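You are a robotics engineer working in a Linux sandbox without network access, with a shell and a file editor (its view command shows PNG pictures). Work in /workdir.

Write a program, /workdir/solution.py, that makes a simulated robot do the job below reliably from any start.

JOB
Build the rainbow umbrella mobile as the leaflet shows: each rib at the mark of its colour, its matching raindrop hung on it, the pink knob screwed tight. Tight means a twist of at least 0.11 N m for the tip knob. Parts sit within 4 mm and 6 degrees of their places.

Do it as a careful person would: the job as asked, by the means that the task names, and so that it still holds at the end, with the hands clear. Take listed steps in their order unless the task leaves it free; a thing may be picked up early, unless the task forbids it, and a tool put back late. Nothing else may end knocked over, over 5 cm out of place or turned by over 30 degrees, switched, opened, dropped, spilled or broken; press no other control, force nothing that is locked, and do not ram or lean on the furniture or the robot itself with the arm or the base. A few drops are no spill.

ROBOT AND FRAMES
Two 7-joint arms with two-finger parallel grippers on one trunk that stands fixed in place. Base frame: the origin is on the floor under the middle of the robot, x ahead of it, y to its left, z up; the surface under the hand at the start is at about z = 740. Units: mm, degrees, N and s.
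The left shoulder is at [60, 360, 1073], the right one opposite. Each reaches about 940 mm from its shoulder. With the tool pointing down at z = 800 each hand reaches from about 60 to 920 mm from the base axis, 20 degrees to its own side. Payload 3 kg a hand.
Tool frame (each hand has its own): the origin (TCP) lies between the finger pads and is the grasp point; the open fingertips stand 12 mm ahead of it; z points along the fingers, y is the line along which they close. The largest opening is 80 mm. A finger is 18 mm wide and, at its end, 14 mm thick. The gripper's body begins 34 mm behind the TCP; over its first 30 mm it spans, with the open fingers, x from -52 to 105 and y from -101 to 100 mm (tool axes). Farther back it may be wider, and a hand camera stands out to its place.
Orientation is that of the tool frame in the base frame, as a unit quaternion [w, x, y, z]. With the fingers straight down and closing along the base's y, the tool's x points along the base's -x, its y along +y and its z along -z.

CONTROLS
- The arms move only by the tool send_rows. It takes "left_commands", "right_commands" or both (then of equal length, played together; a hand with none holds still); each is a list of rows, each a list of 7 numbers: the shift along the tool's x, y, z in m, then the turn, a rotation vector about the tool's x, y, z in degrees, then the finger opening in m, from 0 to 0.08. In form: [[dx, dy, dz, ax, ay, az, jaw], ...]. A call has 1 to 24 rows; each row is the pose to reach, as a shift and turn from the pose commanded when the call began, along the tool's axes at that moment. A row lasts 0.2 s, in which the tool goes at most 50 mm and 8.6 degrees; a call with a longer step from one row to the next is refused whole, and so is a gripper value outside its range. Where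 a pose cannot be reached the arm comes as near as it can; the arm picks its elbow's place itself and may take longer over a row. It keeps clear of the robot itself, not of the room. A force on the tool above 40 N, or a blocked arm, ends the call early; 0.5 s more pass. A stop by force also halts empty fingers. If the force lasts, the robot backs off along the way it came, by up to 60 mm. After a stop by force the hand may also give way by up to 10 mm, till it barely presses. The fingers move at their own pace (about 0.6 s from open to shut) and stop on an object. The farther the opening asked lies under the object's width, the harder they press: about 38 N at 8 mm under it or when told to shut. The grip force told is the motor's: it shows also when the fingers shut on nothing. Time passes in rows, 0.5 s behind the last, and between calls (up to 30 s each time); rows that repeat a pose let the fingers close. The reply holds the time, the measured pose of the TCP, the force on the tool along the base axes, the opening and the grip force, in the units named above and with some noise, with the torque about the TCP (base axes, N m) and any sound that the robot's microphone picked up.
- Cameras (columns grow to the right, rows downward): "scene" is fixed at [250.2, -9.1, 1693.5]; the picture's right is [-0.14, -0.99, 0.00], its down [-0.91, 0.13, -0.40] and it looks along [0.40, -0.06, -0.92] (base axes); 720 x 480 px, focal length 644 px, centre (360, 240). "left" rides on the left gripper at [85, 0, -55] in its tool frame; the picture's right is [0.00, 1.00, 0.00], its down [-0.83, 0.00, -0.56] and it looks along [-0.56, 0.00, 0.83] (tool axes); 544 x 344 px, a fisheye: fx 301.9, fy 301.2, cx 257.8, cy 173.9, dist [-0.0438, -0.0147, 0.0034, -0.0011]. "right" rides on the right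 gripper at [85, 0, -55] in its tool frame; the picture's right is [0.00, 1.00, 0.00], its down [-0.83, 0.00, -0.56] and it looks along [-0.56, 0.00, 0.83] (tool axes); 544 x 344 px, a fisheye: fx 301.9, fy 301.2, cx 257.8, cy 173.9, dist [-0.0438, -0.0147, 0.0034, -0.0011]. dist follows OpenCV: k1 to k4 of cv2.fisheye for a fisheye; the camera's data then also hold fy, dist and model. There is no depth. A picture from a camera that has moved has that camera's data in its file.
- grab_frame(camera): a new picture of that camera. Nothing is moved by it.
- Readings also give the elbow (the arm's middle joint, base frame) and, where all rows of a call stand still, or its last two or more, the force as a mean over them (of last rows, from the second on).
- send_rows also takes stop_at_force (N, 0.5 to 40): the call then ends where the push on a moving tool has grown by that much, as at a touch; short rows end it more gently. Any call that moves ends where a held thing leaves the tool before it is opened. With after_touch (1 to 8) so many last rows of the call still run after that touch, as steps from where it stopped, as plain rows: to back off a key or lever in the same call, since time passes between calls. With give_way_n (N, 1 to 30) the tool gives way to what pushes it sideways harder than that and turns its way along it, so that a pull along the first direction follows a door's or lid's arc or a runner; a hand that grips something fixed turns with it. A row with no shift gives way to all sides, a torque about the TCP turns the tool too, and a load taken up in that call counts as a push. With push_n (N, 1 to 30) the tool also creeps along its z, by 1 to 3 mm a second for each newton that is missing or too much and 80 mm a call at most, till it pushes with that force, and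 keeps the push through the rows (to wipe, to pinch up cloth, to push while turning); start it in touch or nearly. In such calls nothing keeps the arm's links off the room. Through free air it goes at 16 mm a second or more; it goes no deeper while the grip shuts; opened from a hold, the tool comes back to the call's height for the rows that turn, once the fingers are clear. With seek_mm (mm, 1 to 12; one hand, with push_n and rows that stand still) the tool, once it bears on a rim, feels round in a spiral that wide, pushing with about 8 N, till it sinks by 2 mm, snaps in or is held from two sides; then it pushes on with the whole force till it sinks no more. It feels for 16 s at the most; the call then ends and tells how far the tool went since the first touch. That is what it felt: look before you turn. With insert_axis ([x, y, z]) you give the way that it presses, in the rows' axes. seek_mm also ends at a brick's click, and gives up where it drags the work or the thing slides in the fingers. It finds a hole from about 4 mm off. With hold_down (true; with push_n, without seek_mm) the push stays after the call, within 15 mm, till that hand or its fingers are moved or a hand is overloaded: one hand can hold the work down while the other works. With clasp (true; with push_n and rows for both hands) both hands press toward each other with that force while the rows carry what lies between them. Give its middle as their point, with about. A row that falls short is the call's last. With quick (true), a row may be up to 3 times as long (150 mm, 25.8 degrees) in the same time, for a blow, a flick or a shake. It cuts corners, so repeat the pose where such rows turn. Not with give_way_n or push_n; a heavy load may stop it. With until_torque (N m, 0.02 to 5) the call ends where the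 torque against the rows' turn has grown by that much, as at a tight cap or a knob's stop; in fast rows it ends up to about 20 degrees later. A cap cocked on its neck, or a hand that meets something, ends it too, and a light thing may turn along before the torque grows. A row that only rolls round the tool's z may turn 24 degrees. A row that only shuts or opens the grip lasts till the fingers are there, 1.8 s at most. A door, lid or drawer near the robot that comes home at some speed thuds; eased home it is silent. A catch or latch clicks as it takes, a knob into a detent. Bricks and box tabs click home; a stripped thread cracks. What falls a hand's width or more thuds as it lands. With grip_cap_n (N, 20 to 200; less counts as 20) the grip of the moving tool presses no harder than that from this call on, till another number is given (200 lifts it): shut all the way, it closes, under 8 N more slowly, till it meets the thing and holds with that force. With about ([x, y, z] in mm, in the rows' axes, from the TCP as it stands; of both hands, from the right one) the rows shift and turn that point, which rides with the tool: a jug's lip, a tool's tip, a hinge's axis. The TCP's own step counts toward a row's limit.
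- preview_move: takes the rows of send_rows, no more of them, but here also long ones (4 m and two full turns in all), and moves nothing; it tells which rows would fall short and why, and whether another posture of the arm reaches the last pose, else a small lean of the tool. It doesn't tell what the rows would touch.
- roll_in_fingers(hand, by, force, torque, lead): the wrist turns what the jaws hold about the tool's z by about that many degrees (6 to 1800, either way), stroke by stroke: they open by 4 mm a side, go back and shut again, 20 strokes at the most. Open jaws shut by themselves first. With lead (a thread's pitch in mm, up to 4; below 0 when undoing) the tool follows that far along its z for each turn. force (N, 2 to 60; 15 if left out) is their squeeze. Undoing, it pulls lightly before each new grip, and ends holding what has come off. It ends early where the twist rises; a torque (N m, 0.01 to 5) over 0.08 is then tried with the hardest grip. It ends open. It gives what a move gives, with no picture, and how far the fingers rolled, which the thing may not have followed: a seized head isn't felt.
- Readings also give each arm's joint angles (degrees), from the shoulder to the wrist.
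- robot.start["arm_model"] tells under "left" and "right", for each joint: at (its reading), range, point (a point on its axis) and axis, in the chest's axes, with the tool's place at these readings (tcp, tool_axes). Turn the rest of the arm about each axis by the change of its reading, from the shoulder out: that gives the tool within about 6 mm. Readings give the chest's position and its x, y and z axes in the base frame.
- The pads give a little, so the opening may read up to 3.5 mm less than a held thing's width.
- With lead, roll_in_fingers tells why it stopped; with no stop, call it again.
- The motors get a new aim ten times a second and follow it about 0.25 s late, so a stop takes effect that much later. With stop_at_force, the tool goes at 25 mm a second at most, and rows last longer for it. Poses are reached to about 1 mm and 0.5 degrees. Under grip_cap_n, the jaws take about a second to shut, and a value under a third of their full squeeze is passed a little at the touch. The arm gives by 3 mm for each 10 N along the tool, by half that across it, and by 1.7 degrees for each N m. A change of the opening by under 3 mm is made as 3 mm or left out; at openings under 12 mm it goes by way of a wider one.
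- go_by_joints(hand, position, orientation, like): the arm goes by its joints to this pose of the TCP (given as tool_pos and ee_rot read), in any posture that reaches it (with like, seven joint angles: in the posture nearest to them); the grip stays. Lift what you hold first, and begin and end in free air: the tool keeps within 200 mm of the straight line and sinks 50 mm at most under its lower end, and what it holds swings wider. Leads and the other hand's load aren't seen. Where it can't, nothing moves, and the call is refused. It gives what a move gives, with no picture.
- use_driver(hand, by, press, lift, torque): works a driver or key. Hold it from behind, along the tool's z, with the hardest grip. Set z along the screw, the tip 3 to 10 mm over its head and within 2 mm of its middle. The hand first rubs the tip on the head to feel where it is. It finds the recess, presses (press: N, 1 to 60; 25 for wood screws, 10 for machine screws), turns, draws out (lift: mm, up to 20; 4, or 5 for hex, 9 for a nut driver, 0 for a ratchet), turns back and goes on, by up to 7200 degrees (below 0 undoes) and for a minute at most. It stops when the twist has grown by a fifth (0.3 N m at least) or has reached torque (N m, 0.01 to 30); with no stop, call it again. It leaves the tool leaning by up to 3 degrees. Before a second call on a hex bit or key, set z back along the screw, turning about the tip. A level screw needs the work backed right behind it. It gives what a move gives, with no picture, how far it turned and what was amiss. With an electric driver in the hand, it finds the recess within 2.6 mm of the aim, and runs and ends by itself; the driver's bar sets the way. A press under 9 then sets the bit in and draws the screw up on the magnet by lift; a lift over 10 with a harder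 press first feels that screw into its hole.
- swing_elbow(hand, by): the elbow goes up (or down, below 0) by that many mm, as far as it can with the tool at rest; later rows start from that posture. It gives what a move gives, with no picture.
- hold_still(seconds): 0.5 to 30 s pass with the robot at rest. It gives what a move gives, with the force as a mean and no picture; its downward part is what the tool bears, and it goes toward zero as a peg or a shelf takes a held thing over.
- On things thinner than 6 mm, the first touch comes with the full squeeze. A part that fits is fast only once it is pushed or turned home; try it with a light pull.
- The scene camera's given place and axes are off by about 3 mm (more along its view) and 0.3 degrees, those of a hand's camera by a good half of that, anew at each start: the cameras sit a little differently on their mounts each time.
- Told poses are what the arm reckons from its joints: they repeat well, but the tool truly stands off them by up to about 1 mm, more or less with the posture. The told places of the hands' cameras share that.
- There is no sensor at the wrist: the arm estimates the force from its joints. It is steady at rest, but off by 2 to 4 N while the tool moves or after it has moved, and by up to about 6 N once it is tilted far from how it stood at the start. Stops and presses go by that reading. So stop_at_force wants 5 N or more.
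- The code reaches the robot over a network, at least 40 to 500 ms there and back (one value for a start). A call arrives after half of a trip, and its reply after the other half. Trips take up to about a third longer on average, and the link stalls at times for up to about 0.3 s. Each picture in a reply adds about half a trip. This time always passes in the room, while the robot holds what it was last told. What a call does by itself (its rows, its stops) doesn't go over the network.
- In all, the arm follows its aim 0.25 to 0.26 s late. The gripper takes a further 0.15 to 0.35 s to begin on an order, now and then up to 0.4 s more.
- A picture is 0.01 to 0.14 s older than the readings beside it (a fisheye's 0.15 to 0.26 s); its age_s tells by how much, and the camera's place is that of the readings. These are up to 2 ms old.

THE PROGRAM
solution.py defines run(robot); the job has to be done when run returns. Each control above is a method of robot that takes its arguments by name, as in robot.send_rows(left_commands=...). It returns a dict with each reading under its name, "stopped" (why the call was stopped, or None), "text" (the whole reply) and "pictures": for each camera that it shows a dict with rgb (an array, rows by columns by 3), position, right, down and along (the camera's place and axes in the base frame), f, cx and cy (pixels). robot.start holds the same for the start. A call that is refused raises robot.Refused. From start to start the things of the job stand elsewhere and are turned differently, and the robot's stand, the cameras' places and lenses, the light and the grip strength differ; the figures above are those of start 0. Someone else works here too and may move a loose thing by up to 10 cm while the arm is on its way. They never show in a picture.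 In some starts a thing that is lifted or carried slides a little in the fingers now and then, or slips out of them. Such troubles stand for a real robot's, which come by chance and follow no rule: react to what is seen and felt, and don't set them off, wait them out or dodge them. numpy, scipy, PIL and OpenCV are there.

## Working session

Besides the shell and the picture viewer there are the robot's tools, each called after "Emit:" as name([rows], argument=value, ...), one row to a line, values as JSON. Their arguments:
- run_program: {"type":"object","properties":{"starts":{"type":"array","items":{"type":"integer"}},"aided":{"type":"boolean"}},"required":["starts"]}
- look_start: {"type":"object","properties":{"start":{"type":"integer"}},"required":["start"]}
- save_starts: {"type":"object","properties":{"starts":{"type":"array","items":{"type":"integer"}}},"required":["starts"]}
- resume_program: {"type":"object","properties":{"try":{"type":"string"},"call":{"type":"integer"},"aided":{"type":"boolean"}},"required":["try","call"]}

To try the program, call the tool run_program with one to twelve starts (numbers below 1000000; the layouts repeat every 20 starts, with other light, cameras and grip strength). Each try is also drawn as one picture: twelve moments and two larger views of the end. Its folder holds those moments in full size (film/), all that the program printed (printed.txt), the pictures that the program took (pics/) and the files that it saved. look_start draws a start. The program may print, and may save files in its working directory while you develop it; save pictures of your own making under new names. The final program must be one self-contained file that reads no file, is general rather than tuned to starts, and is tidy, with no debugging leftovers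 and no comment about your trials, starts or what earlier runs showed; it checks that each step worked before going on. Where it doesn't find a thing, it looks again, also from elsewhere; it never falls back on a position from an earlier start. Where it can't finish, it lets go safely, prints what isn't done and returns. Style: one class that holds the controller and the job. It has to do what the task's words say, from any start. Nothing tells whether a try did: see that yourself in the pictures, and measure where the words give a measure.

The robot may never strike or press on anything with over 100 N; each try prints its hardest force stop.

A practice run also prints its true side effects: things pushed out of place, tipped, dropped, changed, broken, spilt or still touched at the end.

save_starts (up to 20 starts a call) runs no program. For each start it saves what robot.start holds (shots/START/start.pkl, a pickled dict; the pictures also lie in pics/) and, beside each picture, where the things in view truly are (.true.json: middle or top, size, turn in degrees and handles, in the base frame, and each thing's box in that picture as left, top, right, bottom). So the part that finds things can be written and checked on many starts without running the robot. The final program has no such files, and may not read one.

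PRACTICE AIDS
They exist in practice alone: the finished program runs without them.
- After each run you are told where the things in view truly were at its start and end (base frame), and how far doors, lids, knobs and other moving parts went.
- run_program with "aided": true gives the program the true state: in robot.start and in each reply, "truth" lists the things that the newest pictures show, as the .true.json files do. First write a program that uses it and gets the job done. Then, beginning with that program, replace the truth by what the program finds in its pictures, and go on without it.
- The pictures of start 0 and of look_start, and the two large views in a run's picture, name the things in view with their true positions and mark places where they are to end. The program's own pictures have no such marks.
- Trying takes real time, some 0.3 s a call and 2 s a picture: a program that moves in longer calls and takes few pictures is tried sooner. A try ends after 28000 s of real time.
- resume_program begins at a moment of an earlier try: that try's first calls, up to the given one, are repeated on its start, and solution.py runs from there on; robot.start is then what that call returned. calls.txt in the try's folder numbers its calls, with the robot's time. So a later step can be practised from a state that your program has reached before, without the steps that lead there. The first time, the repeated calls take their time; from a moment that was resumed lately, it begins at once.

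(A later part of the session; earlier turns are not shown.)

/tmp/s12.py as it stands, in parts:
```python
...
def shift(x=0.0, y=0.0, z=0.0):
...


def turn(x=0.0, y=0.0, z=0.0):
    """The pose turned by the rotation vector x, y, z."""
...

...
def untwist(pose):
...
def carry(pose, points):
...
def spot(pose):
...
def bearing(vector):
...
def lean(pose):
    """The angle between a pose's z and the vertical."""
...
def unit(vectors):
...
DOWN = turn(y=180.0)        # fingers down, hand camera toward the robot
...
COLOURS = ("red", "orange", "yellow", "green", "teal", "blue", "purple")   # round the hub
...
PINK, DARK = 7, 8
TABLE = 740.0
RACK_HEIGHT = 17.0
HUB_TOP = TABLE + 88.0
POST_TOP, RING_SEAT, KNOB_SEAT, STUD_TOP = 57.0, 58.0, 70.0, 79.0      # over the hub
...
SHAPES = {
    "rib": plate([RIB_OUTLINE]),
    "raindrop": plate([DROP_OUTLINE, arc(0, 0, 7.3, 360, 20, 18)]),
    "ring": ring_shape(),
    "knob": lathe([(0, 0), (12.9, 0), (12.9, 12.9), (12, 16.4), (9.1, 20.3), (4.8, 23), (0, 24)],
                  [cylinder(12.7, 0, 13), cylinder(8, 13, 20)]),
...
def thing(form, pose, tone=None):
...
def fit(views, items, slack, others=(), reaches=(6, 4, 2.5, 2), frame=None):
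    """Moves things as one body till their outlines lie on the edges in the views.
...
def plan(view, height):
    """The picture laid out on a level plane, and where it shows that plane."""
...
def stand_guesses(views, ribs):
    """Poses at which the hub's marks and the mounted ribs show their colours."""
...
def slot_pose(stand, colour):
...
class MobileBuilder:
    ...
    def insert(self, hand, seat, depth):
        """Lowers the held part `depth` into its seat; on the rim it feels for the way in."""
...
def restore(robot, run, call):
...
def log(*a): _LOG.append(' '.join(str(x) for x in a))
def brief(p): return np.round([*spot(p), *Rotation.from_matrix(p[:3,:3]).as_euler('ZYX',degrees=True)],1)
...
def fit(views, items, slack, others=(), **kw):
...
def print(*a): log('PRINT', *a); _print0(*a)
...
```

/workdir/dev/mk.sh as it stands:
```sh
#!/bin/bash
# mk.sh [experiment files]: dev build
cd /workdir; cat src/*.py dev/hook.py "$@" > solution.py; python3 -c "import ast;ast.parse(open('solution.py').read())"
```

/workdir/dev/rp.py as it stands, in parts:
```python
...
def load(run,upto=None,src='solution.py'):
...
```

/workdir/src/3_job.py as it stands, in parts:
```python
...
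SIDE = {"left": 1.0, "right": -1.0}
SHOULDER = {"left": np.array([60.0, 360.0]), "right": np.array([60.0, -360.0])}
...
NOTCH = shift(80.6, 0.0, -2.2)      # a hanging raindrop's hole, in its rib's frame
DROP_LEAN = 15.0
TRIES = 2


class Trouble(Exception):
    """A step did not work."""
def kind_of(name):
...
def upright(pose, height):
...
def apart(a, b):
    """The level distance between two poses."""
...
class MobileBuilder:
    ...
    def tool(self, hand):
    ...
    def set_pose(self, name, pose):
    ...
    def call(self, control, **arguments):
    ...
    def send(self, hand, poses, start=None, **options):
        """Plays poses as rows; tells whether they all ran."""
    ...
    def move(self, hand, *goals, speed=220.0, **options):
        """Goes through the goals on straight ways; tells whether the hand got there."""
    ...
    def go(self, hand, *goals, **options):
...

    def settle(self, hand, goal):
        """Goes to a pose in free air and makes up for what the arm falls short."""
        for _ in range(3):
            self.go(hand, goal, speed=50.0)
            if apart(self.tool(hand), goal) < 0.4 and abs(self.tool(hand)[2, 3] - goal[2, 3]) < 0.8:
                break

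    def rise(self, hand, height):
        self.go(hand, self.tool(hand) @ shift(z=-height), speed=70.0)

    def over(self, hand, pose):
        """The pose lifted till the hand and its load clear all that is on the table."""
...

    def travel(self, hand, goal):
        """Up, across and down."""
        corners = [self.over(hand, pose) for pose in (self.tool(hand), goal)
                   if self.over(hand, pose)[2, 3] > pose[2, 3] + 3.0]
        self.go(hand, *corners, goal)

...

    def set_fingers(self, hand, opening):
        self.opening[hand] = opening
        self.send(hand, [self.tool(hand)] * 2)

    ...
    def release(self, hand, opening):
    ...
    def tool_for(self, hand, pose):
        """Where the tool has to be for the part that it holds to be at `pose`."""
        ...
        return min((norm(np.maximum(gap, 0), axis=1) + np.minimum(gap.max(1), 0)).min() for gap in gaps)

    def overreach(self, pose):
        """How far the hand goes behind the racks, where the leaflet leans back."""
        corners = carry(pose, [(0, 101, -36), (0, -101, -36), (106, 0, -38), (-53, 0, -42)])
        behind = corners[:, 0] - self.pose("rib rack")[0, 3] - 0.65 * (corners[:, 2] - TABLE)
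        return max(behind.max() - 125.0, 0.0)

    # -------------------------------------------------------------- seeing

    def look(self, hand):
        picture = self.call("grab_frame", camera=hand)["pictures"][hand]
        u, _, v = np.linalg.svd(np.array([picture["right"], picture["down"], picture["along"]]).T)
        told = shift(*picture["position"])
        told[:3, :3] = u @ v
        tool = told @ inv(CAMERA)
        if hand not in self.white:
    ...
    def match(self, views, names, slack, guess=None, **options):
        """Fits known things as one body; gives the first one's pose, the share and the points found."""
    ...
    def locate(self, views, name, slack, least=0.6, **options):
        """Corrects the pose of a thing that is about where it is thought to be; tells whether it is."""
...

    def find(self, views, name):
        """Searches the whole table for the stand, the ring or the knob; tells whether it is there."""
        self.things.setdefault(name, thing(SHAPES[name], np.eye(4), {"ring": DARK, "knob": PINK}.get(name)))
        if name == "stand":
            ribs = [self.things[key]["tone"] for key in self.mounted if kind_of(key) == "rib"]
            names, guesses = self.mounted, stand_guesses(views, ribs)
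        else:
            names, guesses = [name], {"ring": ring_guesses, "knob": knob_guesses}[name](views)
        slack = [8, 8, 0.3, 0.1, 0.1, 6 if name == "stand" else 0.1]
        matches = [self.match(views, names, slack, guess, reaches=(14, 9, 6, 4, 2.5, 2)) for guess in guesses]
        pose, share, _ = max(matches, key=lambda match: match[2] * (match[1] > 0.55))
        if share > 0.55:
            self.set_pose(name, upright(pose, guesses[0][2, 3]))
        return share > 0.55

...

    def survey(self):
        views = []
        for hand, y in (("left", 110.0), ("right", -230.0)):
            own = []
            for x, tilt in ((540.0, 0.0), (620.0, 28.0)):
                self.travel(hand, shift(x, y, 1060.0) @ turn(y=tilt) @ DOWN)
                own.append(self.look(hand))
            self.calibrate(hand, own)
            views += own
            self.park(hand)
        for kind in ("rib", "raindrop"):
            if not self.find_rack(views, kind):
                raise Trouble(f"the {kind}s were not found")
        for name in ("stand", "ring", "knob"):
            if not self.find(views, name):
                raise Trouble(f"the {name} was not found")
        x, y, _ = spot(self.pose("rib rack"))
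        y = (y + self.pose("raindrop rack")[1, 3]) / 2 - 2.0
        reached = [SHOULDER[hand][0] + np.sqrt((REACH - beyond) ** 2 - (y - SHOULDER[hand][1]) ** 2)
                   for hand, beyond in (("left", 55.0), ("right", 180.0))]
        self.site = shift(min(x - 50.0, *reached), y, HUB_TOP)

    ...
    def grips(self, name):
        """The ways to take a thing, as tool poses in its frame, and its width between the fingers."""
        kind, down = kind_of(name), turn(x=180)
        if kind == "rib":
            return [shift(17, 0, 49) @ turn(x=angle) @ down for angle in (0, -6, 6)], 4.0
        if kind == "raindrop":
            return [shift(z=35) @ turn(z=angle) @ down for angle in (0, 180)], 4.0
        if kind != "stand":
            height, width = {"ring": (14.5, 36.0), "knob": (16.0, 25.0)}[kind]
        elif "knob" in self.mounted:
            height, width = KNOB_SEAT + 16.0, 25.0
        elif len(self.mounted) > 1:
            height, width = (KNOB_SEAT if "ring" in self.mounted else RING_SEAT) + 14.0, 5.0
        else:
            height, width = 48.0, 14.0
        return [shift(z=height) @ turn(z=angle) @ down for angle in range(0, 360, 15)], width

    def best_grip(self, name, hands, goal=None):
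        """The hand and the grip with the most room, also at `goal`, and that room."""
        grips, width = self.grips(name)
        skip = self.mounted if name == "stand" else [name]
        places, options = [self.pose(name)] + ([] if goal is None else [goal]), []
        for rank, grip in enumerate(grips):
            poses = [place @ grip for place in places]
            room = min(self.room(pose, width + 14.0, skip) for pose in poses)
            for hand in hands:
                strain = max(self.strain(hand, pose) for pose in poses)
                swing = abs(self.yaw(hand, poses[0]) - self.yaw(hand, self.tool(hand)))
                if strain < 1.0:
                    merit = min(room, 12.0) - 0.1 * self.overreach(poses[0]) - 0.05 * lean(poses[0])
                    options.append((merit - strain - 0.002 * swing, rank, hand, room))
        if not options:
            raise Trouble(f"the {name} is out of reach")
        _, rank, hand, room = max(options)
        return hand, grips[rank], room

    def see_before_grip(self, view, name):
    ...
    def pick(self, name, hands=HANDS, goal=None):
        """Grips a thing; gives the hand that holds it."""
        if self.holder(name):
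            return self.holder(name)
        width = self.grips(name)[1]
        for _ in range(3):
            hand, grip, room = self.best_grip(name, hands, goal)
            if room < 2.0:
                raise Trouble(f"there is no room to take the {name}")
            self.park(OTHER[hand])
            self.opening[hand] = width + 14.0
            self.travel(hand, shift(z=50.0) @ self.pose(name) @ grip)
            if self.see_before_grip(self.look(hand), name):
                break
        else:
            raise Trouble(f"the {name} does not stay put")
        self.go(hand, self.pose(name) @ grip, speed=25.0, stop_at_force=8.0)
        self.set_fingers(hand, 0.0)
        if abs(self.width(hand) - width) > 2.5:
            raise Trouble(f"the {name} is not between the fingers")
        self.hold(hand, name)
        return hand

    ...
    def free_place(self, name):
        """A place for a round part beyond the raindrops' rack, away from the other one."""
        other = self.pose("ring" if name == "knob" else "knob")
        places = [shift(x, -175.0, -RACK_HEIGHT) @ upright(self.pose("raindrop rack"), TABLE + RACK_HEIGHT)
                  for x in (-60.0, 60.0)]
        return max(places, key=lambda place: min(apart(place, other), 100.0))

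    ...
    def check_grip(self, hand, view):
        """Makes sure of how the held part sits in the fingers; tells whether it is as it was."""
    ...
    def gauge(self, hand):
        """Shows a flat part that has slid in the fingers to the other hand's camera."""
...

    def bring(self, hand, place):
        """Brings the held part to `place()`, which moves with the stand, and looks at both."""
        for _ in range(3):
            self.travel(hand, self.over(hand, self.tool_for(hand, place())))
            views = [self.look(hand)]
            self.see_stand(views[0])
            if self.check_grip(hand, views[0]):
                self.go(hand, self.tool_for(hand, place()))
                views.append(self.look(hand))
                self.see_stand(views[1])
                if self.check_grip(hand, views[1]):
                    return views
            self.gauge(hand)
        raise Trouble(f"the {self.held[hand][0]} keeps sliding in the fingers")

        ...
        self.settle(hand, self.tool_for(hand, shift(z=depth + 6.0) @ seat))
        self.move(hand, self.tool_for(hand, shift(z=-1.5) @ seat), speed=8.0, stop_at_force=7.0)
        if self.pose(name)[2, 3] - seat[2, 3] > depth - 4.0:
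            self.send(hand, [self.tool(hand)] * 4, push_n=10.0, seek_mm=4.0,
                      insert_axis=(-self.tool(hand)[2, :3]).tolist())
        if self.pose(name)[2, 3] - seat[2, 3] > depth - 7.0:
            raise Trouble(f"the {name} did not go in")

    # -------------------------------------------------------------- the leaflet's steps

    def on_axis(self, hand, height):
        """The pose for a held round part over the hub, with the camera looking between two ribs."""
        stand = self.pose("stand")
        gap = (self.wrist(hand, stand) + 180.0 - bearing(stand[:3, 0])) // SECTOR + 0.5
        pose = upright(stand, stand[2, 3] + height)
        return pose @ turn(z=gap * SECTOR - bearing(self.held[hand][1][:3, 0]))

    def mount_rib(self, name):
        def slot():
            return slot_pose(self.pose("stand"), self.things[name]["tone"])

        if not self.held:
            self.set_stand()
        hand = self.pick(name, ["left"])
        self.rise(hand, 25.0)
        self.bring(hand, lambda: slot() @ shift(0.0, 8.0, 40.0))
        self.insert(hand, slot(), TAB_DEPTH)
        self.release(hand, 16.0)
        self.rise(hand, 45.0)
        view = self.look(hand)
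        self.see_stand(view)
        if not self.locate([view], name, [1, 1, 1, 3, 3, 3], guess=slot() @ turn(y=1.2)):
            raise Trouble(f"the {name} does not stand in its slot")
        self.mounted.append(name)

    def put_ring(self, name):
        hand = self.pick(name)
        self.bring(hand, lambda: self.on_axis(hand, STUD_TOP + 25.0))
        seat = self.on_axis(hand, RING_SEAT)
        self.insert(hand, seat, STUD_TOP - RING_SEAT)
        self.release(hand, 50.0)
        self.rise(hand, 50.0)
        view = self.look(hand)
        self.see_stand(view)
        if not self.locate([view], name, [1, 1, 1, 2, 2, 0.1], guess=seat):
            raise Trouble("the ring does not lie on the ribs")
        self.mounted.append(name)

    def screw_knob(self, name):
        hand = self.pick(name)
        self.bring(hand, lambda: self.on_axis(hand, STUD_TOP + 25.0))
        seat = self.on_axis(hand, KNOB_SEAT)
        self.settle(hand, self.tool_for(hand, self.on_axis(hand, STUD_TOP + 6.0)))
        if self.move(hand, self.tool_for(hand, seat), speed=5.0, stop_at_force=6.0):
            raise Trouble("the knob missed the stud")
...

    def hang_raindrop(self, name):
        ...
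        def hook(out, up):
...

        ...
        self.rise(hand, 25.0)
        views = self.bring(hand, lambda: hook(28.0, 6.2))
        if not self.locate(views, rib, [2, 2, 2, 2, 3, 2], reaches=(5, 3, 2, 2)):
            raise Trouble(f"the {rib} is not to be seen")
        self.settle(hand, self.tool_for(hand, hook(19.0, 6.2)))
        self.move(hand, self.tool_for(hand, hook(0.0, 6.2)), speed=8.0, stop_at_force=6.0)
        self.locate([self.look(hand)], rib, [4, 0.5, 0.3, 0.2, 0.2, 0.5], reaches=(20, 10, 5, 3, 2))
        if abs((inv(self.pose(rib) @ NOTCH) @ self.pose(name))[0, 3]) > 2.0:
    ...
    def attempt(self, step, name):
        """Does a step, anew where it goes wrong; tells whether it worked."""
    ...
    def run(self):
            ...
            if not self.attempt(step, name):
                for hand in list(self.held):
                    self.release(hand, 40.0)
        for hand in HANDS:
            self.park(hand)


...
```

```bash
cd /workdir && cat > /tmp/b.py <<'E'
import sys; sys.path.insert(0,'dev')
from rp import *
G=load('012_start109',upto=217,src='/tmp/s12.py'); globals().update({k:G[k] for k in ('fit','thing','SHAPES','slot_pose','untwist','inv','turn','brief','upright')})
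F=G['_FITS']
for ids in ([90,93,96],[110,113],[119,123,125]):
    views=[F[i]['views'][0] for i in ids]
    f=F[ids[0]+1]; st=f['out'][0]@f['items'][0]['pose']
    ribs=[thing(SHAPES['rib'],slot_pose(st,k),k) for k in range(7)]
    oth=[o for o in f['others'] if o['shape'] is not SHAPES['rib']]+[thing(SHAPES['stand'],st)]
    print(ids,brief(st))
    for k in range(7):
        m,s,n=fit(views,[ribs[k]],[1,1,1,3,3,3],oth+[r for r in ribs if r is not ribs[k]],reaches=(8,6,4,2,2))
        print('  ',k,untwist(inv(ribs[k]['pose'])@m@ribs[k]['pose']),round(s,2),n)
E
python3 /tmp/b.py
```

```text
ring: the ring does not lie on the ribs
ring: the ring is not to be seen
red raindrop: the stand is not to be seen
red raindrop: the stand is not to be seen
replay ended: EOFError()
[90, 93, 96] [ 587.7  -35.7  829.1 -120.1   -0.2   -0. ]
   0 [-0.41  0.69 -0.71  0.53  2.8  -0.09] 0.94 321
   1 [-0.28 -0.34 -0.27 -0.52  2.72  0.46] 0.48 90
   2 [-0.18 -0.89 -1.07 -0.65  2.61 -0.  ] 0.94 315
   3 [-0.53 -0.49 -0.5  -0.64  2.76 -0.29] 0.95 362
   4 [-0.35 -0.38 -0.37 -0.36  2.58  0.02] 0.94 318
   5 [-0.64  0.15 -0.66  0.27  2.59 -0.26] 0.94 307
   6 [-0.64  0.89 -1.23  0.5   2.75 -0.13] 0.92 353
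[110, 113] [ 589.7  -36.4  828.8 -120.3    0.1   -0.1]
   0 [-0.66 -0.47  0.11  0.03  0.4   0.52] 0.8 194
   1 [-1.05  0.66  0.1   0.05 -1.23 -0.67] 0.66 146
   2 [-0.63  0.73  0.12  0.19  2.27  0.22] 0.86 223
   3 [-0.04  0.51  0.14  0.07  1.95  0.23] 0.86 194
   4 [-0.01  0.13 -0.01 -0.45  0.06 -0.2 ] 0.22 29
   5 [-0.18 -0.65  0.21 -0.19  2.1  -0.06] 0.87 198
   6 [-0.54 -0.54  0.16 -0.19  2.64 -0.46] 0.83 218
[119, 123, 125] [ 591.3  -42.3  829.1 -125.4    0.     0.1]
   0 [-0.24 -0.45 -1.4   0.92 -0.53 -0.58] 0.78 298
   1 [-0.9   0.14 -0.3   1.39  3.14  0.47] 0.69 264
   2 [-0.2   0.53 -0.5   0.55  1.59 -1.81] 0.93 222
   3 [-0.54 -0.07  0.33  0.58  1.3   0.82] 0.91 184
   4 [-0.3  -0.03 -0.29 -2.16  0.43 -0.51] 0.49 69
   5 [-0.53 -0.75 -0.48 -0.69  1.17  1.06] 0.91 202
   6 [-0.34 -1.09 -1.   -0.26  1.44 -0.4 ] 0.87 303
```

```bash
cd /workdir && python3 - <<'E'
p='src/3_job.py'; s=open(p).read()
def rep(a,b,new):
    global s
    i=s.index(a); j=s.index(b,i); s=s[:i]+new+s[j:]
def sub(a,b):
    global s
    assert s.count(a)==1,(a,s.count(a)); s=s.replace(a,b)
rep('    def settle(self, hand, goal):','    def rise(', '''    def slide(self, hand, place, **options):
        """Shifts the held part to a place without turning it; tells whether it got there."""
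        way = spot(place) - spot(self.pose(self.held[hand][0]))
        return self.move(hand, shift(*way) @ self.tool(hand), **options)

    def settle(self, hand, pose):
        """Brings the held part to a pose in free air and makes up for what the arm falls short."""
        self.go(hand, self.tool_for(hand, pose), speed=50.0)
        for _ in range(2):
            if norm(spot(pose) - spot(self.pose(self.held[hand][0]))) > 0.6:
                self.slide(hand, pose)

''')
rep('    def travel(self, hand, goal):','    def set_fingers(', '''    def raise_elbow(self, hand):
        """Keeps the elbow over the arm, away from the room to either side."""
        way = unit(spot(self.tool(hand))[:2] - SHOULDER[hand])
        if abs((self.readings[hand + "_elbow"][:2] - SHOULDER[hand]) @ [-way[1], way[0]]) > 60.0:
            self.call("swing_elbow", hand=hand, by=150.0)

    def travel(self, hand, goal):
        """Up, across and down."""
        for pose in (self.tool(hand), goal):
            corner = self.over(hand, pose)
            if norm(untwist(inv(self.tool(hand)) @ corner)) > 3.0:
                self.go(hand, corner)
            self.raise_elbow(hand)
        if corner[2, 3] > goal[2, 3]:
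            self.go(hand, goal)

    def park(self, hand):
        rest = shift(340.0, 340.0 * SIDE[hand], 1130.0) @ DOWN
        if apart(self.tool(hand), rest) > 30.0:
            self.travel(hand, rest)

''')
rep('    def overreach(self, pose):','    # -------------------------------------------------------------- seeing','''    def overreach(self, pose):
        """How far the hand goes behind the racks, where the leaflet leans back, or far to their right."""
        x, y, z = carry(pose, [(0, 101, -36), (0, -101, -36), (106, 0, -38), (-53, 0, -42)]).T
        behind = x - self.pose("rib rack")[0, 3] - 0.65 * (z - TABLE) - 125.0
        beside = self.pose("raindrop rack")[1, 3] - 240.0 - y
        return max(behind.max(), beside.max(), 0.0)

''')
rep('    def find(self, views, name):','    def survey(self):','''    def find(self, views, name, least=0.55):
        """Searches the whole table for the stand, the ring or the knob; tells whether it is there."""
        self.things.setdefault(name, thing(SHAPES[name], np.eye(4), {"ring": DARK, "knob": PINK}.get(name)))
        if name == "stand":
            ribs = [self.things[key]["tone"] for key in self.mounted if kind_of(key) == "rib"]
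            names, guesses = self.mounted, stand_guesses(views, ribs)
        else:
            names, guesses = [name], {"ring": ring_guesses, "knob": knob_guesses}[name](views)
        slack = [8, 8, 0.3, 0.1, 0.1, 6 if name == "stand" else 0.1]
        matches = [self.match(views, names, slack, guess, reaches=(14, 9, 6, 4, 2.5, 2)) for guess in guesses]
        pose, share, found = max(matches, key=lambda match: match[2] * (match[1] > least))
        if share > least and found > 30:
            self.set_pose(name, upright(pose, guesses[0][2, 3]))
        return share > least and found > 30

    def see_stand(self, view):
        """Makes sure of the stand's pose, last by its hub alone, as the ribs have play."""
        self.set_pose("stand", upright(self.pose("stand"), HUB_TOP))
        if not (self.locate([view], "stand", [3, 3, 0.3, 0.1, 0.1, 2], 0.5, reaches=(9, 6, 4, 2.5, 2))
                or self.find([view], "stand", 0.35)):
            raise Trouble("the stand is not to be seen")
        pose, share, found = self.match([view], ["stand"], [1, 1, 0.3, 0.1, 0.1, 1], reaches=(3, 2, 2))
        if share > 0.6 and found > 20:
            self.set_pose("stand", pose)

    def see_rib(self, views, name):
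        """Finds how a mounted rib sits in its slot."""
        guess = slot_pose(self.pose("stand"), self.things[name]["tone"]) @ turn(y=SAG)
        if not self.locate(views, name, [1, 1, 1, 2, 3, 2], 0.55, guess=guess, reaches=(12, 8, 5, 3, 2, 2)):
            raise Trouble(f"the {name} is not to be seen in its slot")

''')
sub('''            return [shift(17, 0, 49) @ turn(x=angle) @ down for angle in (0, -6, 6)], 4.0''',
'''            return [shift(17, 0, 49 + 0.6 * abs(angle)) @ turn(x=angle) @ down for angle in (0, -5, 5)], 4.0''')
sub('''                if strain < 1.0:
                    merit = min(room, 12.0) - 0.1 * self.overreach(poses[0]) - 0.05 * lean(poses[0])
                    options.append((merit - strain - 0.002 * swing, rank, hand, room))
        if not options:
            raise Trouble(f"the {name} is out of reach")
        _, rank, hand, room = max(options)
        return hand, grips[rank], room
''','''                if strain < 1.0 and room > 1.5:
                    merit = min(room, 10.0) - min(self.overreach(poses[0]), 20.0) \\
                        - 0.05 * self.overreach(poses[0]) - 1.5 * lean(poses[0])
                    options.append((merit - strain - 0.002 * swing, rank, hand))
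        if not options:
            raise Trouble(f"there is no way to take the {name}")
        _, rank, hand = max(options)
        return hand, grips[rank]
''')
sub('''"""The hand and the grip with the most room, also at `goal`, and that room."""''','''"""The hand and the grip with the most room, also at `goal`."""''')
sub('''            hand, grip, room = self.best_grip(name, hands, goal)
            if room < 2.0:
                raise Trouble(f"there is no room to take the {name}")
''','''            hand, grip = self.best_grip(name, hands, goal)
''')
sub('shift(x, -175.0, -RACK_HEIGHT)','shift(x, -125.0, -RACK_HEIGHT)')
rep('    def bring(self, hand, place):','    # -------------------------------------------------------------- the leaflet','''    def bring(self, hand, place, rib=None):
        """Brings the held part to `place()`, which moves with the stand or a rib, and looks at both."""
        for _ in range(3):
            self.travel(hand, self.over(hand, self.tool_for(hand, place())))
            high = self.look(hand)
            self.see_stand(high)
            if self.check_grip(hand, high):
                if rib:
                    self.see_rib([high], rib)
                self.go(hand, self.tool_for(hand, place()))
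                low = self.look(hand)
                if rib:
                    self.see_rib([high, low], rib)
                else:
                    self.see_stand(low)
                if self.check_grip(hand, low):
                    return
            self.gauge(hand)
        raise Trouble(f"the {self.held[hand][0]} keeps sliding in the fingers")

    def insert(self, hand, seat, depth):
        """Lowers the held part `depth` into its seat; on the rim it feels for the way in."""
        name = self.held[hand][0]
        self.settle(hand, shift(z=depth + 5.0) @ seat)
        self.slide(hand, shift(z=-1.5) @ seat, speed=8.0, stop_at_force=7.0)
        if self.pose(name)[2, 3] - seat[2, 3] > depth - 7.0:
            self.send(hand, [self.tool(hand)] * 4, push_n=10.0, seek_mm=4.0,
                      insert_axis=(-self.tool(hand)[2, :3]).tolist())
        if self.pose(name)[2, 3] - seat[2, 3] > depth - 7.0:
            raise Trouble(f"the {name} did not go in")

''')
sub('slot() @ shift(0.0, 8.0, 40.0)','slot() @ shift(12.0, 7.0, 40.0)')
sub('''        if not self.locate([view], name, [1, 1, 1, 3, 3, 3], guess=slot() @ turn(y=1.2)):
            raise Trouble(f"the {name} does not stand in its slot")
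''','''        self.see_rib([view], name)
''')
sub('''name, [1, 1, 1, 2, 2, 0.1], guess=seat)''','''name, [1, 1, 1, 2, 2, 0.1], 0.3, guess=seat)''')
sub('''        self.settle(hand, self.tool_for(hand, self.on_axis(hand, STUD_TOP + 6.0)))
        if self.move(hand, self.tool_for(hand, seat), speed=5.0, stop_at_force=6.0):''','''        self.settle(hand, self.on_axis(hand, STUD_TOP + 5.0))
        if self.slide(hand, seat, speed=5.0, stop_at_force=6.0):''')
sub('''        views = self.bring(hand, lambda: hook(28.0, 6.2))
        if not self.locate(views, rib, [2, 2, 2, 2, 3, 2], reaches=(5, 3, 2, 2)):
            raise Trouble(f"the {rib} is not to be seen")
        self.settle(hand, self.tool_for(hand, hook(19.0, 6.2)))
        self.move(hand, self.tool_for(hand, hook(0.0, 6.2)), speed=8.0, stop_at_force=6.0)
''','''        self.bring(hand, lambda: hook(28.0, 6.2), rib)
        self.settle(hand, hook(19.0, 6.2))
        self.slide(hand, hook(0.0, 6.2), speed=8.0, stop_at_force=6.0)
''')
sub('''                for hand in list(self.held):
                    self.release(hand, 40.0)
''','''                return
''')
sub('DROP_LEAN = 15.0\n','DROP_LEAN = 15.0\nSAG = 1.5                   # of a rib in its slot\n')
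open(p,'w').write(s)
p='dev/plan.py'; s=open(p).read()
s=s.replace("h,g,r=","r=0;h,g=")
open(p,'w').write(s)
E
cat > dev/x5.py <<'E'

def experiment(robot):
    b = restore(robot, '012_start109', 190); h = 'right'
    b.things['ring']['pose'] = upright(b.pose('stand'), HUB_TOP + 57); b.mounted += ['ring', 'knob']
    def see():
        v = b.look(h); b.see_stand(v)
        log('TRUTH', [(t['name'], t['centre'], t['yaw']) for t in b.readings.get('truth', []) if 'rib' not in t['name'] and 'drop' not in t['name']])
    see()
    b.call('hold_still', seconds=1.0)
    b.set_fingers(h, 0.0)
    b.call('hold_still', seconds=1.0)
    for a in [4, 4, 4, 4, 4, 4, 8, 8, 8, -3, -3, 6, 8]:
        b.send(h, [b.tool(h) @ turn(z=a / 2), b.tool(h) @ turn(z=a), b.tool(h) @ turn(z=a)])
        b.call('hold_still', seconds=1.0)
        log('YAW', a, bearing(b.tool(h)[:3, 0])); see()
    b.set_fingers(h, 42.0); b.call('hold_still', seconds=1.0)
    b.rise(h, 60.0); see()
    for c in COLOURS:
        if not b.attempt(b.hang_raindrop, c + ' raindrop'): return
    b.park(h)
E
dev/mk.sh; python3 dev/plan.py 009_start7 009_start11 2>&1 | tail -3; dev/mk.sh dev/x5.py; sed -n '186,192p' runs/012_start109/calls.txt | cut -c1-150
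```

```text
  File "<string>", line 1187, in brief
  File "<string>", line 42, in spot
TypeError: 'NoneType' object is not subscriptable
186 464.9 s send_rows
187 467.9 s send_rows
188 528.9 s roll_in_fingers
189 529.1 s grab_frame
190 530.8 s send_rows
191 532.4 s send_rows
192 534.5 s send_rows
```

Emit:
resume_program(try="012_start109", call=190, aided=true)

```text
start 109: the program ran to its end; ended at 779 s after 147 calls; force stops 0; side effects: mobile drop teal is still touched; picture: runs/013_start109/film.png
truly, at the start (base frame, mm): mobile stand middle [647.0, -72.0, 824.0], turned 136.0 degrees; umbrella rib middle [545.0, 183.0, 779.0], turned 90.0 degrees; raindrop pendant middle [650.0, -287.0, 784.0], turned -90.0 degrees; umbrella rib middle [650.0, 183.0, 779.0], turned 90.0 degrees; raindrop pendant middle [714.0, -287.0, 784.0], turned -90.0 degrees; umbrella rib middle [755.0, 183.0, 779.0], turned 90.0 degrees; raindrop pendant middle [554.0, -223.0, 784.0], turned -90.0 degrees; umbrella rib middle [615.0, 183.0, 779.0], turned 90.0 degrees; raindrop pendant middle [618.0, -223.0, 784.0], turned -90.0 degrees; umbrella rib middle [720.0, 183.0, 779.0], turned 90.0 degrees; raindrop pendant middle [682.0, -223.0, 784.0], turned -90.0 degrees; umbrella rib middle [580.0, 183.0, 779.0], turned 90.0 degrees; raindrop pendant middle [746.0, -223.0, 784.0], turned -90.0 degrees; umbrella rib middle [685.0, 183.0, 779.0], turned 90.0 degrees; raindrop pendant middle [586.0, -287.0, 784.0], turned -90.0 degrees; crown ring middle [797.0, 49.0, 746.0], turned -55.0 degrees
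truly, at the end (base frame, mm): mobile stand middle [586.0, -42.0, 824.0], turned 93.0 degrees; umbrella rib middle [532.0, -72.0, 850.0], turned -151.0 degrees; raindrop pendant middle [496.0, -92.0, 821.0], turned -60.0 degrees; umbrella rib middle [576.0, -103.0, 850.0], turned -99.0 degrees; raindrop pendant middle [569.0, -145.0, 821.0], turned -10.0 degrees; umbrella rib middle [627.0, -89.0, 850.0], turned -48.0 degrees; raindrop pendant middle [655.0, -120.0, 821.0], turned -138.0 degrees; umbrella rib middle [648.0, -39.0, 849.0], turned 3.0 degrees; raindrop pendant middle [690.0, -36.0, 821.0], turned -87.0 degrees; umbrella rib middle [622.0, 8.0, 850.0], turned 55.0 degrees; raindrop pendant middle [662.0, 31.0, 981.0], turned -41.0 degrees; umbrella rib middle [570.0, 18.0, 850.0], turned 106.0 degrees; raindrop pendant middle [746.0, -223.0, 784.0], turned -90.0 degrees; umbrella rib middle [529.0, -18.0, 850.0], turned 158.0 degrees; raindrop pendant middle [586.0, -287.0, 784.0], turned -90.0 degrees; crown ring middle [586.0, -42.0, 892.0], turned 151.0 degrees
teal raindrop: the right hand did not get where it should
teal raindrop: the right hand did not get where it should
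```

```bash
cd /workdir && cp solution.py /tmp/s13.py; sed -n '1,/===== hang/p' runs/013_start109/log.txt | grep -E "hold|YAW|TRUTH|x9|x10|text" | cut -c1-190; awk '/===== hang_raindrop teal/,0' runs/013_start109/log.txt | cut -c1-220
```

```text
   fit0 stand None x10 v1 d [ 4.52  1.68  0.24 -0.02  0.02 -3.57] share 0.46 n 325 at [ 588.7  -39.9  828.2 -124.2    0.    -0. ]
   fit1 stand None x10 v1 d [ 2.34  0.09  0.26 -0.02  0.02  0.83] share 0.47 n 330 at [ 588.7  -40.   828.3 -124.2    0.    -0. ]
   fit2 stand None x10 v1 d [-2.75 10.55  0.26 -0.02  0.01 -9.16] share 0.47 n 329 at [ 588.7  -40.   828.3 -124.2    0.    -0. ]
   fit3 stand None x10 v1 d [  9.35 -12.24   0.25  -0.02   0.02  10.83] share 0.47 n 328 at [ 588.7  -40.   828.3 -124.2    0.    -0. ]
   fit4 stand None x10 v1 d [15.11  0.58  0.25 -0.02  0.02  5.83] share 0.46 n 323 at [ 588.7  -39.9  828.2 -124.2    0.    -0. ]
TRUTH [('mobile stand', [588.0, -42.0, 824.0], 121.0), ('crown ring', [588.0, -42.0, 892.0], 179.0)]
#2 hold l 0 {'seconds': 1.0} p [ 340.5  399.7 1131.3] F [-0.3 -0.1 -0.5] M 0.01 w 49.8 t 534.3 
#4 hold r 0 {'seconds': 1.0} p [588.3 -39.7 915.6] F [-3.1  1.1 -0.5] M -0.08 w 25.1 t 538.1 
#6 hold r 0 {'seconds': 1.0} p [588.9 -39.8 915.7] F [-0.3  0.   0.1] M 0.1 w 25.1 t 541.2 
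YAW 4 -99.24404100248647
   fit6 stand None x10 v1 d [-0.9   0.34  0.41 -0.04 -0.01 -1.3 ] share 0.47 n 329 at [ 589.8  -40.   828.4 -125.3   -0.    -0. ]
   fit7 stand None x10 v1 d [ 1.8   0.97  0.4  -0.04 -0.01 -0.33] share 0.47 n 329 at [ 589.8  -40.   828.4 -125.3   -0.    -0. ]
   fit8 stand None x10 v1 d [12.77  6.21  0.4  -0.04 -0.01 -0.33] share 0.47 n 331 at [ 589.8  -40.   828.4 -125.3   -0.    -0. ]
   fit9 stand None x10 v1 d [12.48 -5.5   0.4  -0.04 -0.01  4.66] share 0.47 n 330 at [ 589.8  -40.   828.4 -125.3   -0.    -0. ]
   fit10 stand None x10 v1 d [ -3.12  11.52   0.4   -0.04  -0.01 -10.33] share 0.46 n 327 at [ 589.8  -40.   828.4 -125.3   -0.    -0. ]
TRUTH [('mobile stand', [589.0, -42.0, 824.0], 119.0), ('crown ring', [589.0, -42.0, 892.0], 178.0)]
#9 hold r 0 {'seconds': 1.0} p [588.9 -39.7 915.8] F [-0.1  0.9 -0.1] M 0.13 w 25.1 t 546.2 
YAW 4 -103.07472042111235
   fit12 stand None x10 v1 d [-0.41 -0.21  0.31 -0.04  0.   -0.1 ] share 0.46 n 322 at [ 589.8  -39.6  828.3 -125.4    0.    -0. ]
   fit13 stand None x10 v1 d [ 1.38  0.76  0.31 -0.04  0.   -0.43] share 0.46 n 325 at [ 589.8  -39.6  828.3 -125.4    0.    -0. ]
   fit14 stand None x10 v1 d [13.5   4.38  0.3  -0.04  0.   -0.43] share 0.45 n 320 at [ 589.8  -39.6  828.3 -125.4    0.    -0. ]
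   fit15 stand None x10 v1 d [-6.59 -8.35  0.31 -0.04  0.01  4.57] share 0.46 n 321 at [ 589.8  -39.6  828.3 -125.4    0.    -0. ]
   fit16 stand None x10 v1 d [ -3.57  11.38   0.32  -0.04  -0.   -10.43] share 0.46 n 323 at [ 589.8  -39.6  828.3 -125.4   -0.    -0. ]
TRUTH [('mobile stand', [589.0, -42.0, 824.0], 119.0), ('crown ring', [589.0, -42.0, 892.0], 177.0)]
#12 hold r 0 {'seconds': 1.0} p [589.  -39.6 915.8] F [-1.   1.3 -0.5] M -0.11 w 24.8 t 551.1 
YAW 4 -106.99507450938191
   fit18 stand None x10 v1 d [ 0.1   0.    0.38 -0.07  0.01 -0.05] share 0.44 n 311 at [ 589.8  -39.7  828.4 -125.5    0.    -0.1]
   fit19 stand None x10 v1 d [ 1.48  0.76  0.38 -0.07  0.01 -0.48] share 0.44 n 310 at [ 589.8  -39.6  828.4 -125.5    0.    -0.1]
   fit20 stand None x10 v1 d [13.95 -1.64  0.37 -0.07  0.01  4.51] share 0.44 n 312 at [ 589.8  -39.6  828.4 -125.5    0.    -0.1]
   fit21 stand None x10 v1 d [ -1.11 -11.67   0.38  -0.07   0.01   4.51] share 0.44 n 310 at [ 589.8  -39.7  828.4 -125.5    0.    -0.1]
   fit22 stand None x10 v1 d [ -1.66  12.21   0.38  -0.08   0.   -10.48] share 0.44 n 313 at [ 589.8  -39.7  828.4 -125.5   -0.    -0.1]
TRUTH [('mobile stand', [589.0, -42.0, 824.0], 119.0), ('crown ring', [589.0, -42.0, 892.0], 177.0)]
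#15 hold r 0 {'seconds': 1.0} p [589.2 -40.1 915.8] F [ 1.   2.9 -0.7] M -0.04 w 24.8 t 555.8 
YAW 4 -111.02974278944808
   fit24 stand None x10 v1 d [ 0.22  0.08  0.44 -0.08 -0.01 -0.87] share 0.45 n 329 at [ 589.7  -40.5  828.4 -126.2   -0.    -0.1]
   fit25 stand None x10 v1 d [ 0.59  0.03  0.44 -0.09 -0.01 -1.15] share 0.45 n 329 at [ 589.7  -40.5  828.4 -126.2   -0.    -0.1]
   fit26 stand None x10 v1 d [13.12 -2.45  0.43 -0.08 -0.01  3.85] share 0.45 n 328 at [ 589.7  -40.5  828.4 -126.2   -0.    -0.1]
   fit27 stand None x10 v1 d [  6.22 -11.19   0.44  -0.08  -0.     8.84] share 0.45 n 328 at [ 589.7  -40.5  828.4 -126.2    0.    -0.1]
   fit28 stand None x10 v1 d [ -2.66  11.63   0.44  -0.09  -0.02 -11.15] share 0.45 n 328 at [ 589.7  -40.5  828.4 -126.1   -0.    -0.1]
TRUTH [('mobile stand', [589.0, -42.0, 824.0], 119.0), ('crown ring', [589.0, -42.0, 892.0], 177.0)]
#18 hold r 0 {'seconds': 1.0} p [588.8 -40.4 915.9] F [-1.1 -1.6  0.5] M -0.17 w 24.8 t 560.6 
YAW 4 -115.32156174294154
   fit30 stand None x10 v1 d [ 0.16 -0.43  0.56 -0.08  0.02 -1.97] share 0.44 n 328 at [ 589.   -41.1  828.6 -127.8    0.    -0.1]
   fit31 stand None x10 v1 d [ 4.04 -3.15  0.56 -0.08  0.02  2.18] share 0.44 n 329 at [ 589.   -41.1  828.6 -127.8    0.    -0.1]
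   fit32 stand None x10 v1 d [-3.13  6.32  0.56 -0.08  0.02 -2.81] share 0.44 n 327 at [ 589.   -41.1  828.6 -127.8    0.    -0.1]
   fit33 stand None x10 v1 d [16.84 -2.85  0.55 -0.08  0.02  2.18] share 0.43 n 325 at [ 589.   -41.1  828.6 -127.8    0.    -0.1]
   fit34 stand None x10 v1 d [ -4.18 -11.27   0.57  -0.08   0.02   7.18] share 0.44 n 328 at [ 589.   -41.1  828.6 -127.8    0.    -0.1]
TRUTH [('mobile stand', [588.0, -43.0, 824.0], 117.0), ('crown ring', [589.0, -43.0, 892.0], 175.0)]
#21 hold r 0 {'seconds': 1.0} p [588.8 -40.  915.9] F [-0.6  2.   0.7] M -0.05 w 24.8 t 565.3 
YAW 4 -119.07599071413746
   fit36 stand None x10 v1 d [-0.89 -0.57  0.56 -0.09  0.03 -2.16] share 0.43 n 316 at [ 588.8  -40.6  828.6 -129.5    0.    -0.1]
   fit37 stand None x10 v1 d [ 1.27 -0.51  0.55 -0.09  0.03  0.5 ] share 0.43 n 318 at [ 588.8  -40.6  828.5 -129.5    0.    -0.1]
   fit38 stand None x10 v1 d [11.21 -7.47  0.55 -0.08  0.04  5.49] share 0.43 n 316 at [ 588.8  -40.6  828.5 -129.5    0.    -0.1]
   fit39 stand None x10 v1 d [11.05  6.25  0.54 -0.09  0.03 -4.5 ] share 0.43 n 317 at [ 588.8  -40.6  828.5 -129.5    0.    -0.1]
   fit40 stand None x10 v1 d [-3.1  10.65  0.54 -0.09  0.03 -9.5 ] share 0.43 n 319 at [ 588.8  -40.6  828.5 -129.5    0.    -0.1]
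TRUTH [('mobile stand', [588.0, -43.0, 824.0], 115.0), ('crown ring', [588.0, -43.0, 892.0], 173.0)]
#24 hold r 0 {'seconds': 1.0} p [588.9 -40.4 915.9] F [-1.1  0.6 -0.2] M 0.02 w 24.8 t 569.9 
YAW 8 -127.18014975721061
   fit42 stand None x10 v1 d [ 0.09 -0.09  0.65 -0.04  0.02 -5.42] share 0.39 n 280 at [ 588.5  -41.3  828.6 -134.6    0.    -0. ]
   fit43 stand None x10 v1 d [ 0.63 -1.55  0.66 -0.04  0.02  0.38] share 0.39 n 279 at [ 588.5  -41.4  828.7 -134.6    0.    -0. ]
   fit44 stand None x10 v1 d [11.23 -7.66  0.65 -0.03  0.02  5.38] share 0.38 n 277 at [ 588.5  -41.3  828.6 -134.6    0.    -0. ]
   fit45 stand None x10 v1 d [ 6.73 10.15  0.64 -0.04  0.01 -9.61] share 0.39 n 279 at [ 588.5  -41.3  828.6 -134.6    0.    -0. ]
   fit46 stand None x10 v1 d [  1.7  -14.19   0.65  -0.03   0.02  10.38] share 0.39 n 280 at [ 588.5  -41.4  828.7 -134.6    0.    -0. ]
TRUTH [('mobile stand', [588.0, -43.0, 824.0], 110.0), ('crown ring', [588.0, -43.0, 892.0], 168.0)]
#27 hold r 0 {'seconds': 1.0} p [588.5 -40.3 915.8] F [-1.2  0.2  0. ] M 0.03 w 24.8 t 574.6 
YAW 8 -134.82595298822253
   fit48 stand None x10 v1 d [-0.23 -1.    0.68 -0.08 -0.01 -5.09] share 0.43 n 307 at [ 587.6  -41.4  828.7 -139.5   -0.    -0.1]
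   fit49 stand None x10 v1 d [ 1.43 -2.03  0.69 -0.07 -0.01  0.5 ] share 0.43 n 310 at [ 587.6  -41.4  828.7 -139.5   -0.    -0.1]
   fit50 stand None x10 v1 d [12.56 -7.14  0.68 -0.06 -0.    5.49] share 0.43 n 308 at [ 587.6  -41.4  828.7 -139.5   -0.    -0.1]
   fit51 stand None x10 v1 d [ 6.38 10.06  0.68 -0.07 -0.01 -9.5 ] share 0.43 n 307 at [ 587.6  -41.4  828.7 -139.5   -0.    -0.1]
   fit52 stand None x10 v1 d [  3.68 -14.4    0.69  -0.06  -0.    10.48] share 0.43 n 308 at [ 587.6  -41.4  828.7 -139.5    0.    -0.1]
TRUTH [('mobile stand', [587.0, -43.0, 824.0], 105.0), ('crown ring', [587.0, -43.0, 892.0], 163.0)]
#30 hold r 0 {'seconds': 1.0} p [589.2 -39.9 915.7] F [1.7 3.4 0.9] M 0.03 w 24.8 t 579.4 
YAW 8 -143.0635233380198
   fit54 stand None x10 v1 d [-1.14 -0.28  0.7  -0.04 -0.01 -6.94] share 0.43 n 311 at [ 587.9  -41.   828.7 -146.3   -0.    -0. ]
   fit55 stand None x10 v1 d [ 0.67  0.82  0.7  -0.03 -0.01 -1.26] share 0.43 n 311 at [ 587.9  -41.1  828.7 -146.3   -0.    -0. ]
   fit56 stand None x10 v1 d [  6.2  -10.57   0.7   -0.02  -0.     8.73] share 0.44 n 315 at [ 587.9  -41.   828.7 -146.3   -0.    -0. ]
   fit57 stand None x10 v1 d [ 8.45  9.96  0.69 -0.04 -0.01 -6.27] share 0.43 n 311 at [ 587.9  -41.1  828.7 -146.3   -0.    -0. ]
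   fit58 stand None x10 v1 d [12.98 -1.67  0.7  -0.03 -0.    3.74] share 0.43 n 311 at [ 587.9  -41.   828.7 -146.3   -0.    -0. ]
TRUTH [('mobile stand', [587.0, -43.0, 824.0], 99.0), ('crown ring', [588.0, -42.0, 892.0], 157.0)]
#33 hold r 0 {'seconds': 1.0} p [589.  -40.2 915.8] F [-0.7 -0.6 -0.6] M -0.08 w 24.8 t 584.2 
YAW -3 -140.23664052531618
   fit60 stand None x10 v1 d [-0.27  0.15  0.7  -0.04 -0.01  0.91] share 0.45 n 324 at [ 588.   -41.6  828.7 -145.2   -0.    -0. ]
   fit61 stand None x10 v1 d [ 1.39 -1.52  0.7  -0.04 -0.01 -0.16] share 0.45 n 324 at [ 588.   -41.6  828.7 -145.2   -0.    -0. ]
   fit62 stand None x10 v1 d [ 1.55 11.16  0.69 -0.04 -0.01 -5.15] share 0.45 n 322 at [ 588.   -41.5  828.7 -145.2   -0.    -0. ]
   fit63 stand None x10 v1 d [10.82 -9.94  0.7  -0.03 -0.01  9.83] share 0.45 n 325 at [ 588.   -41.6  828.7 -145.2   -0.    -0. ]
   fit64 stand None x10 v1 d [12.03  5.    0.69 -0.04 -0.01 -5.16] share 0.45 n 324 at [ 588.   -41.6  828.7 -145.2   -0.    -0. ]
TRUTH [('mobile stand', [587.0, -43.0, 824.0], 100.0), ('crown ring', [587.0, -43.0, 892.0], 158.0)]
#36 hold r 0 {'seconds': 1.0} p [589.  -40.1 915.8] F [-0.3  1.7  0.3] M -0.06 w 24.8 t 588.9 
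YAW -3 -137.18990037960208
   fit66 stand None x10 v1 d [-0.57 -0.15  0.66 -0.04 -0.02 -0.05] share 0.43 n 310 at [ 588.   -41.7  828.7 -145.2   -0.    -0. ]
   fit67 stand None x10 v1 d [ 1.44 -1.41  0.65 -0.04 -0.02 -0.16] share 0.42 n 309 at [ 588.   -41.7  828.6 -145.2   -0.    -0. ]
   fit68 stand None x10 v1 d [12.94 -5.56  0.65 -0.04 -0.01  4.84] share 0.42 n 305 at [ 588.   -41.7  828.6 -145.2   -0.    -0. ]
   fit69 stand None x10 v1 d [ 1.61 11.27  0.65 -0.05 -0.02 -5.15] share 0.43 n 310 at [ 588.   -41.7  828.6 -145.2   -0.    -0. ]
   fit70 stand None x10 v1 d [  4.68 -13.6    0.65  -0.03  -0.01   9.84] share 0.42 n 304 at [ 588.   -41.7  828.7 -145.2   -0.    -0. ]
TRUTH [('mobile stand', [587.0, -43.0, 824.0], 100.0), ('crown ring', [587.0, -43.0, 892.0], 158.0)]
#39 hold r 0 {'seconds': 1.0} p [588.7 -40.4 915.8] F [-0.5  0.8 -0.3] M 0.0 w 24.8 t 593.6 
YAW 6 -143.063022433484
   fit72 stand None x10 v1 d [-0.63 -0.6   0.63 -0.04 -0.01 -1.29] share 0.46 n 328 at [ 587.8  -41.3  828.6 -146.3   -0.    -0. ]
   fit73 stand None x10 v1 d [ 0.94  0.91  0.63 -0.04 -0.01 -1.35] share 0.46 n 330 at [ 587.8  -41.3  828.6 -146.3   -0.    -0. ]
   fit74 stand None x10 v1 d [ 9.11 -9.45  0.64 -0.03 -0.01  8.65] share 0.46 n 330 at [ 587.8  -41.3  828.6 -146.4   -0.    -0. ]
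   fit75 stand None x10 v1 d [ 8.73 10.03  0.63 -0.04 -0.01 -6.35] share 0.46 n 328 at [ 587.8  -41.3  828.6 -146.3   -0.    -0. ]
   fit76 stand None x10 v1 d [-5.14 -9.4   0.64 -0.03 -0.01  3.65] share 0.46 n 330 at [ 587.8  -41.3  828.6 -146.4   -0.    -0. ]
TRUTH [('mobile stand', [587.0, -43.0, 824.0], 99.0), ('crown ring', [587.0, -43.0, 892.0], 157.0)]
#42 hold r 0 {'seconds': 1.0} p [588.8 -40.4 915.7] F [-0.5  0.8 -0.2] M 0.15 w 24.8 t 598.3 
YAW 8 -151.04695562390287
   fit78 stand None x10 v1 d [-0.06 -0.77  0.66 -0.06  0.   -5.78] share 0.44 n 314 at [ 587.1  -41.   828.7 -151.8    0.    -0.1]
   fit79 stand None x10 v1 d [ 1.35  0.43  0.65 -0.05  0.01 -1.81] share 0.44 n 316 at [ 587.1  -41.   828.7 -151.8    0.    -0.1]
   fit80 stand None x10 v1 d [ 8.25 10.14  0.65 -0.06  0.   -6.8 ] share 0.44 n 312 at [ 587.1  -41.   828.7 -151.8    0.    -0.1]
   fit81 stand None x10 v1 d [  7.88 -10.25   0.63  -0.05   0.01   8.18] share 0.45 n 320 at [ 587.1  -41.1  828.6 -151.8    0.    -0. ]
   fit82 stand None x10 v1 d [-4.71 -9.94  0.71 -0.04  0.01  8.19] share 0.45 n 323 at [ 587.   -41.   828.7 -151.8    0.    -0. ]
TRUTH [('mobile stand', [587.0, -43.0, 824.0], 93.0), ('crown ring', [587.0, -43.0, 892.0], 151.0)]
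#45 hold r 0 {'seconds': 1.0} p [589.1 -39.6 915.6] F [-0.8  0.4 -0.1] M 0.05 w 41.6 t 603.3 
   fit84 stand None x10 v1 d [-1.03  0.29  0.33 -0.14  0.02 -0.12] share 0.58 n 537 at [ 587.9  -41.3  828.3 -151.6    0.    -0.1]
TRUTH [('mobile stand', [587.0, -43.0, 824.0], 93.0), ('crown ring', [587.0, -43.0, 892.0], 151.0)]
===== hang_raindrop teal raindrop
#138 send r 4  p [709.2 -32.7 960.3] F [-1.6  1.7  1. ] M 0.12 w 17.8 t 762.5 
#139 send r 7  p [ 681.7 -221.6  960.4] F [-0.5  0.5 -1.2] M 0.02 w 17.8 t 764.6 
#140 send r 4  p [ 681.8 -221.6  873.3] F [-0.8  0.2  0.1] M 0.06 w 17.8 t 766.1 
#141 picture right
   fit129 raindrop 4 x3 v1 d [-0.12  0.62 -1.39  0.09 -0.    0.04] share 0.96 n 226 at [ 682.8 -221.4  786.8  -89.9   -0.     0. ]
   fit130 raindrop 4 x1 v1 d [-0.02  0.02 -0.01  0.37 -0.02 -0.03] share 1.00 n 85 at [ 682.9 -221.3  786.8  -89.9   -0.     0.4]
#142 send r 13 {'stop_at_force': 8.0} p [ 683.1 -221.2  821.8] F [0.3 0.4 1.3] M 0.09 w 17.8 t 769.9 
#143 send r 2  p [ 682.9 -221.2  821.9] F [-1.5  0.4  0.5] M 0.08 w 4.0 t 771.5 
#144 send r 4  p [ 682.8 -221.1  846.5] F [-0.5  1.1 -0.7] M 0.04 w 4.0 t 773.0 
#145 send r 6  p [ 682.3 -220.5 1015.6] F [-0.8  0.9 -0.9] M 0.11 w 4.0 t 775.0 
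#146 send r 12  p [ 668.2   40.4 1013.1] F [-0.7  0.7  0.4] M 0.05 w 4.0 t 778.0 
PRINT teal raindrop: the right hand did not get where it should
#147 send r 4  p [ 667.5   40.2 1016.5] F [-1.5  1.2  0.7] M 0.17 w 4.0 t 779.2 
PRINT teal raindrop: the right hand did not get where it should
```

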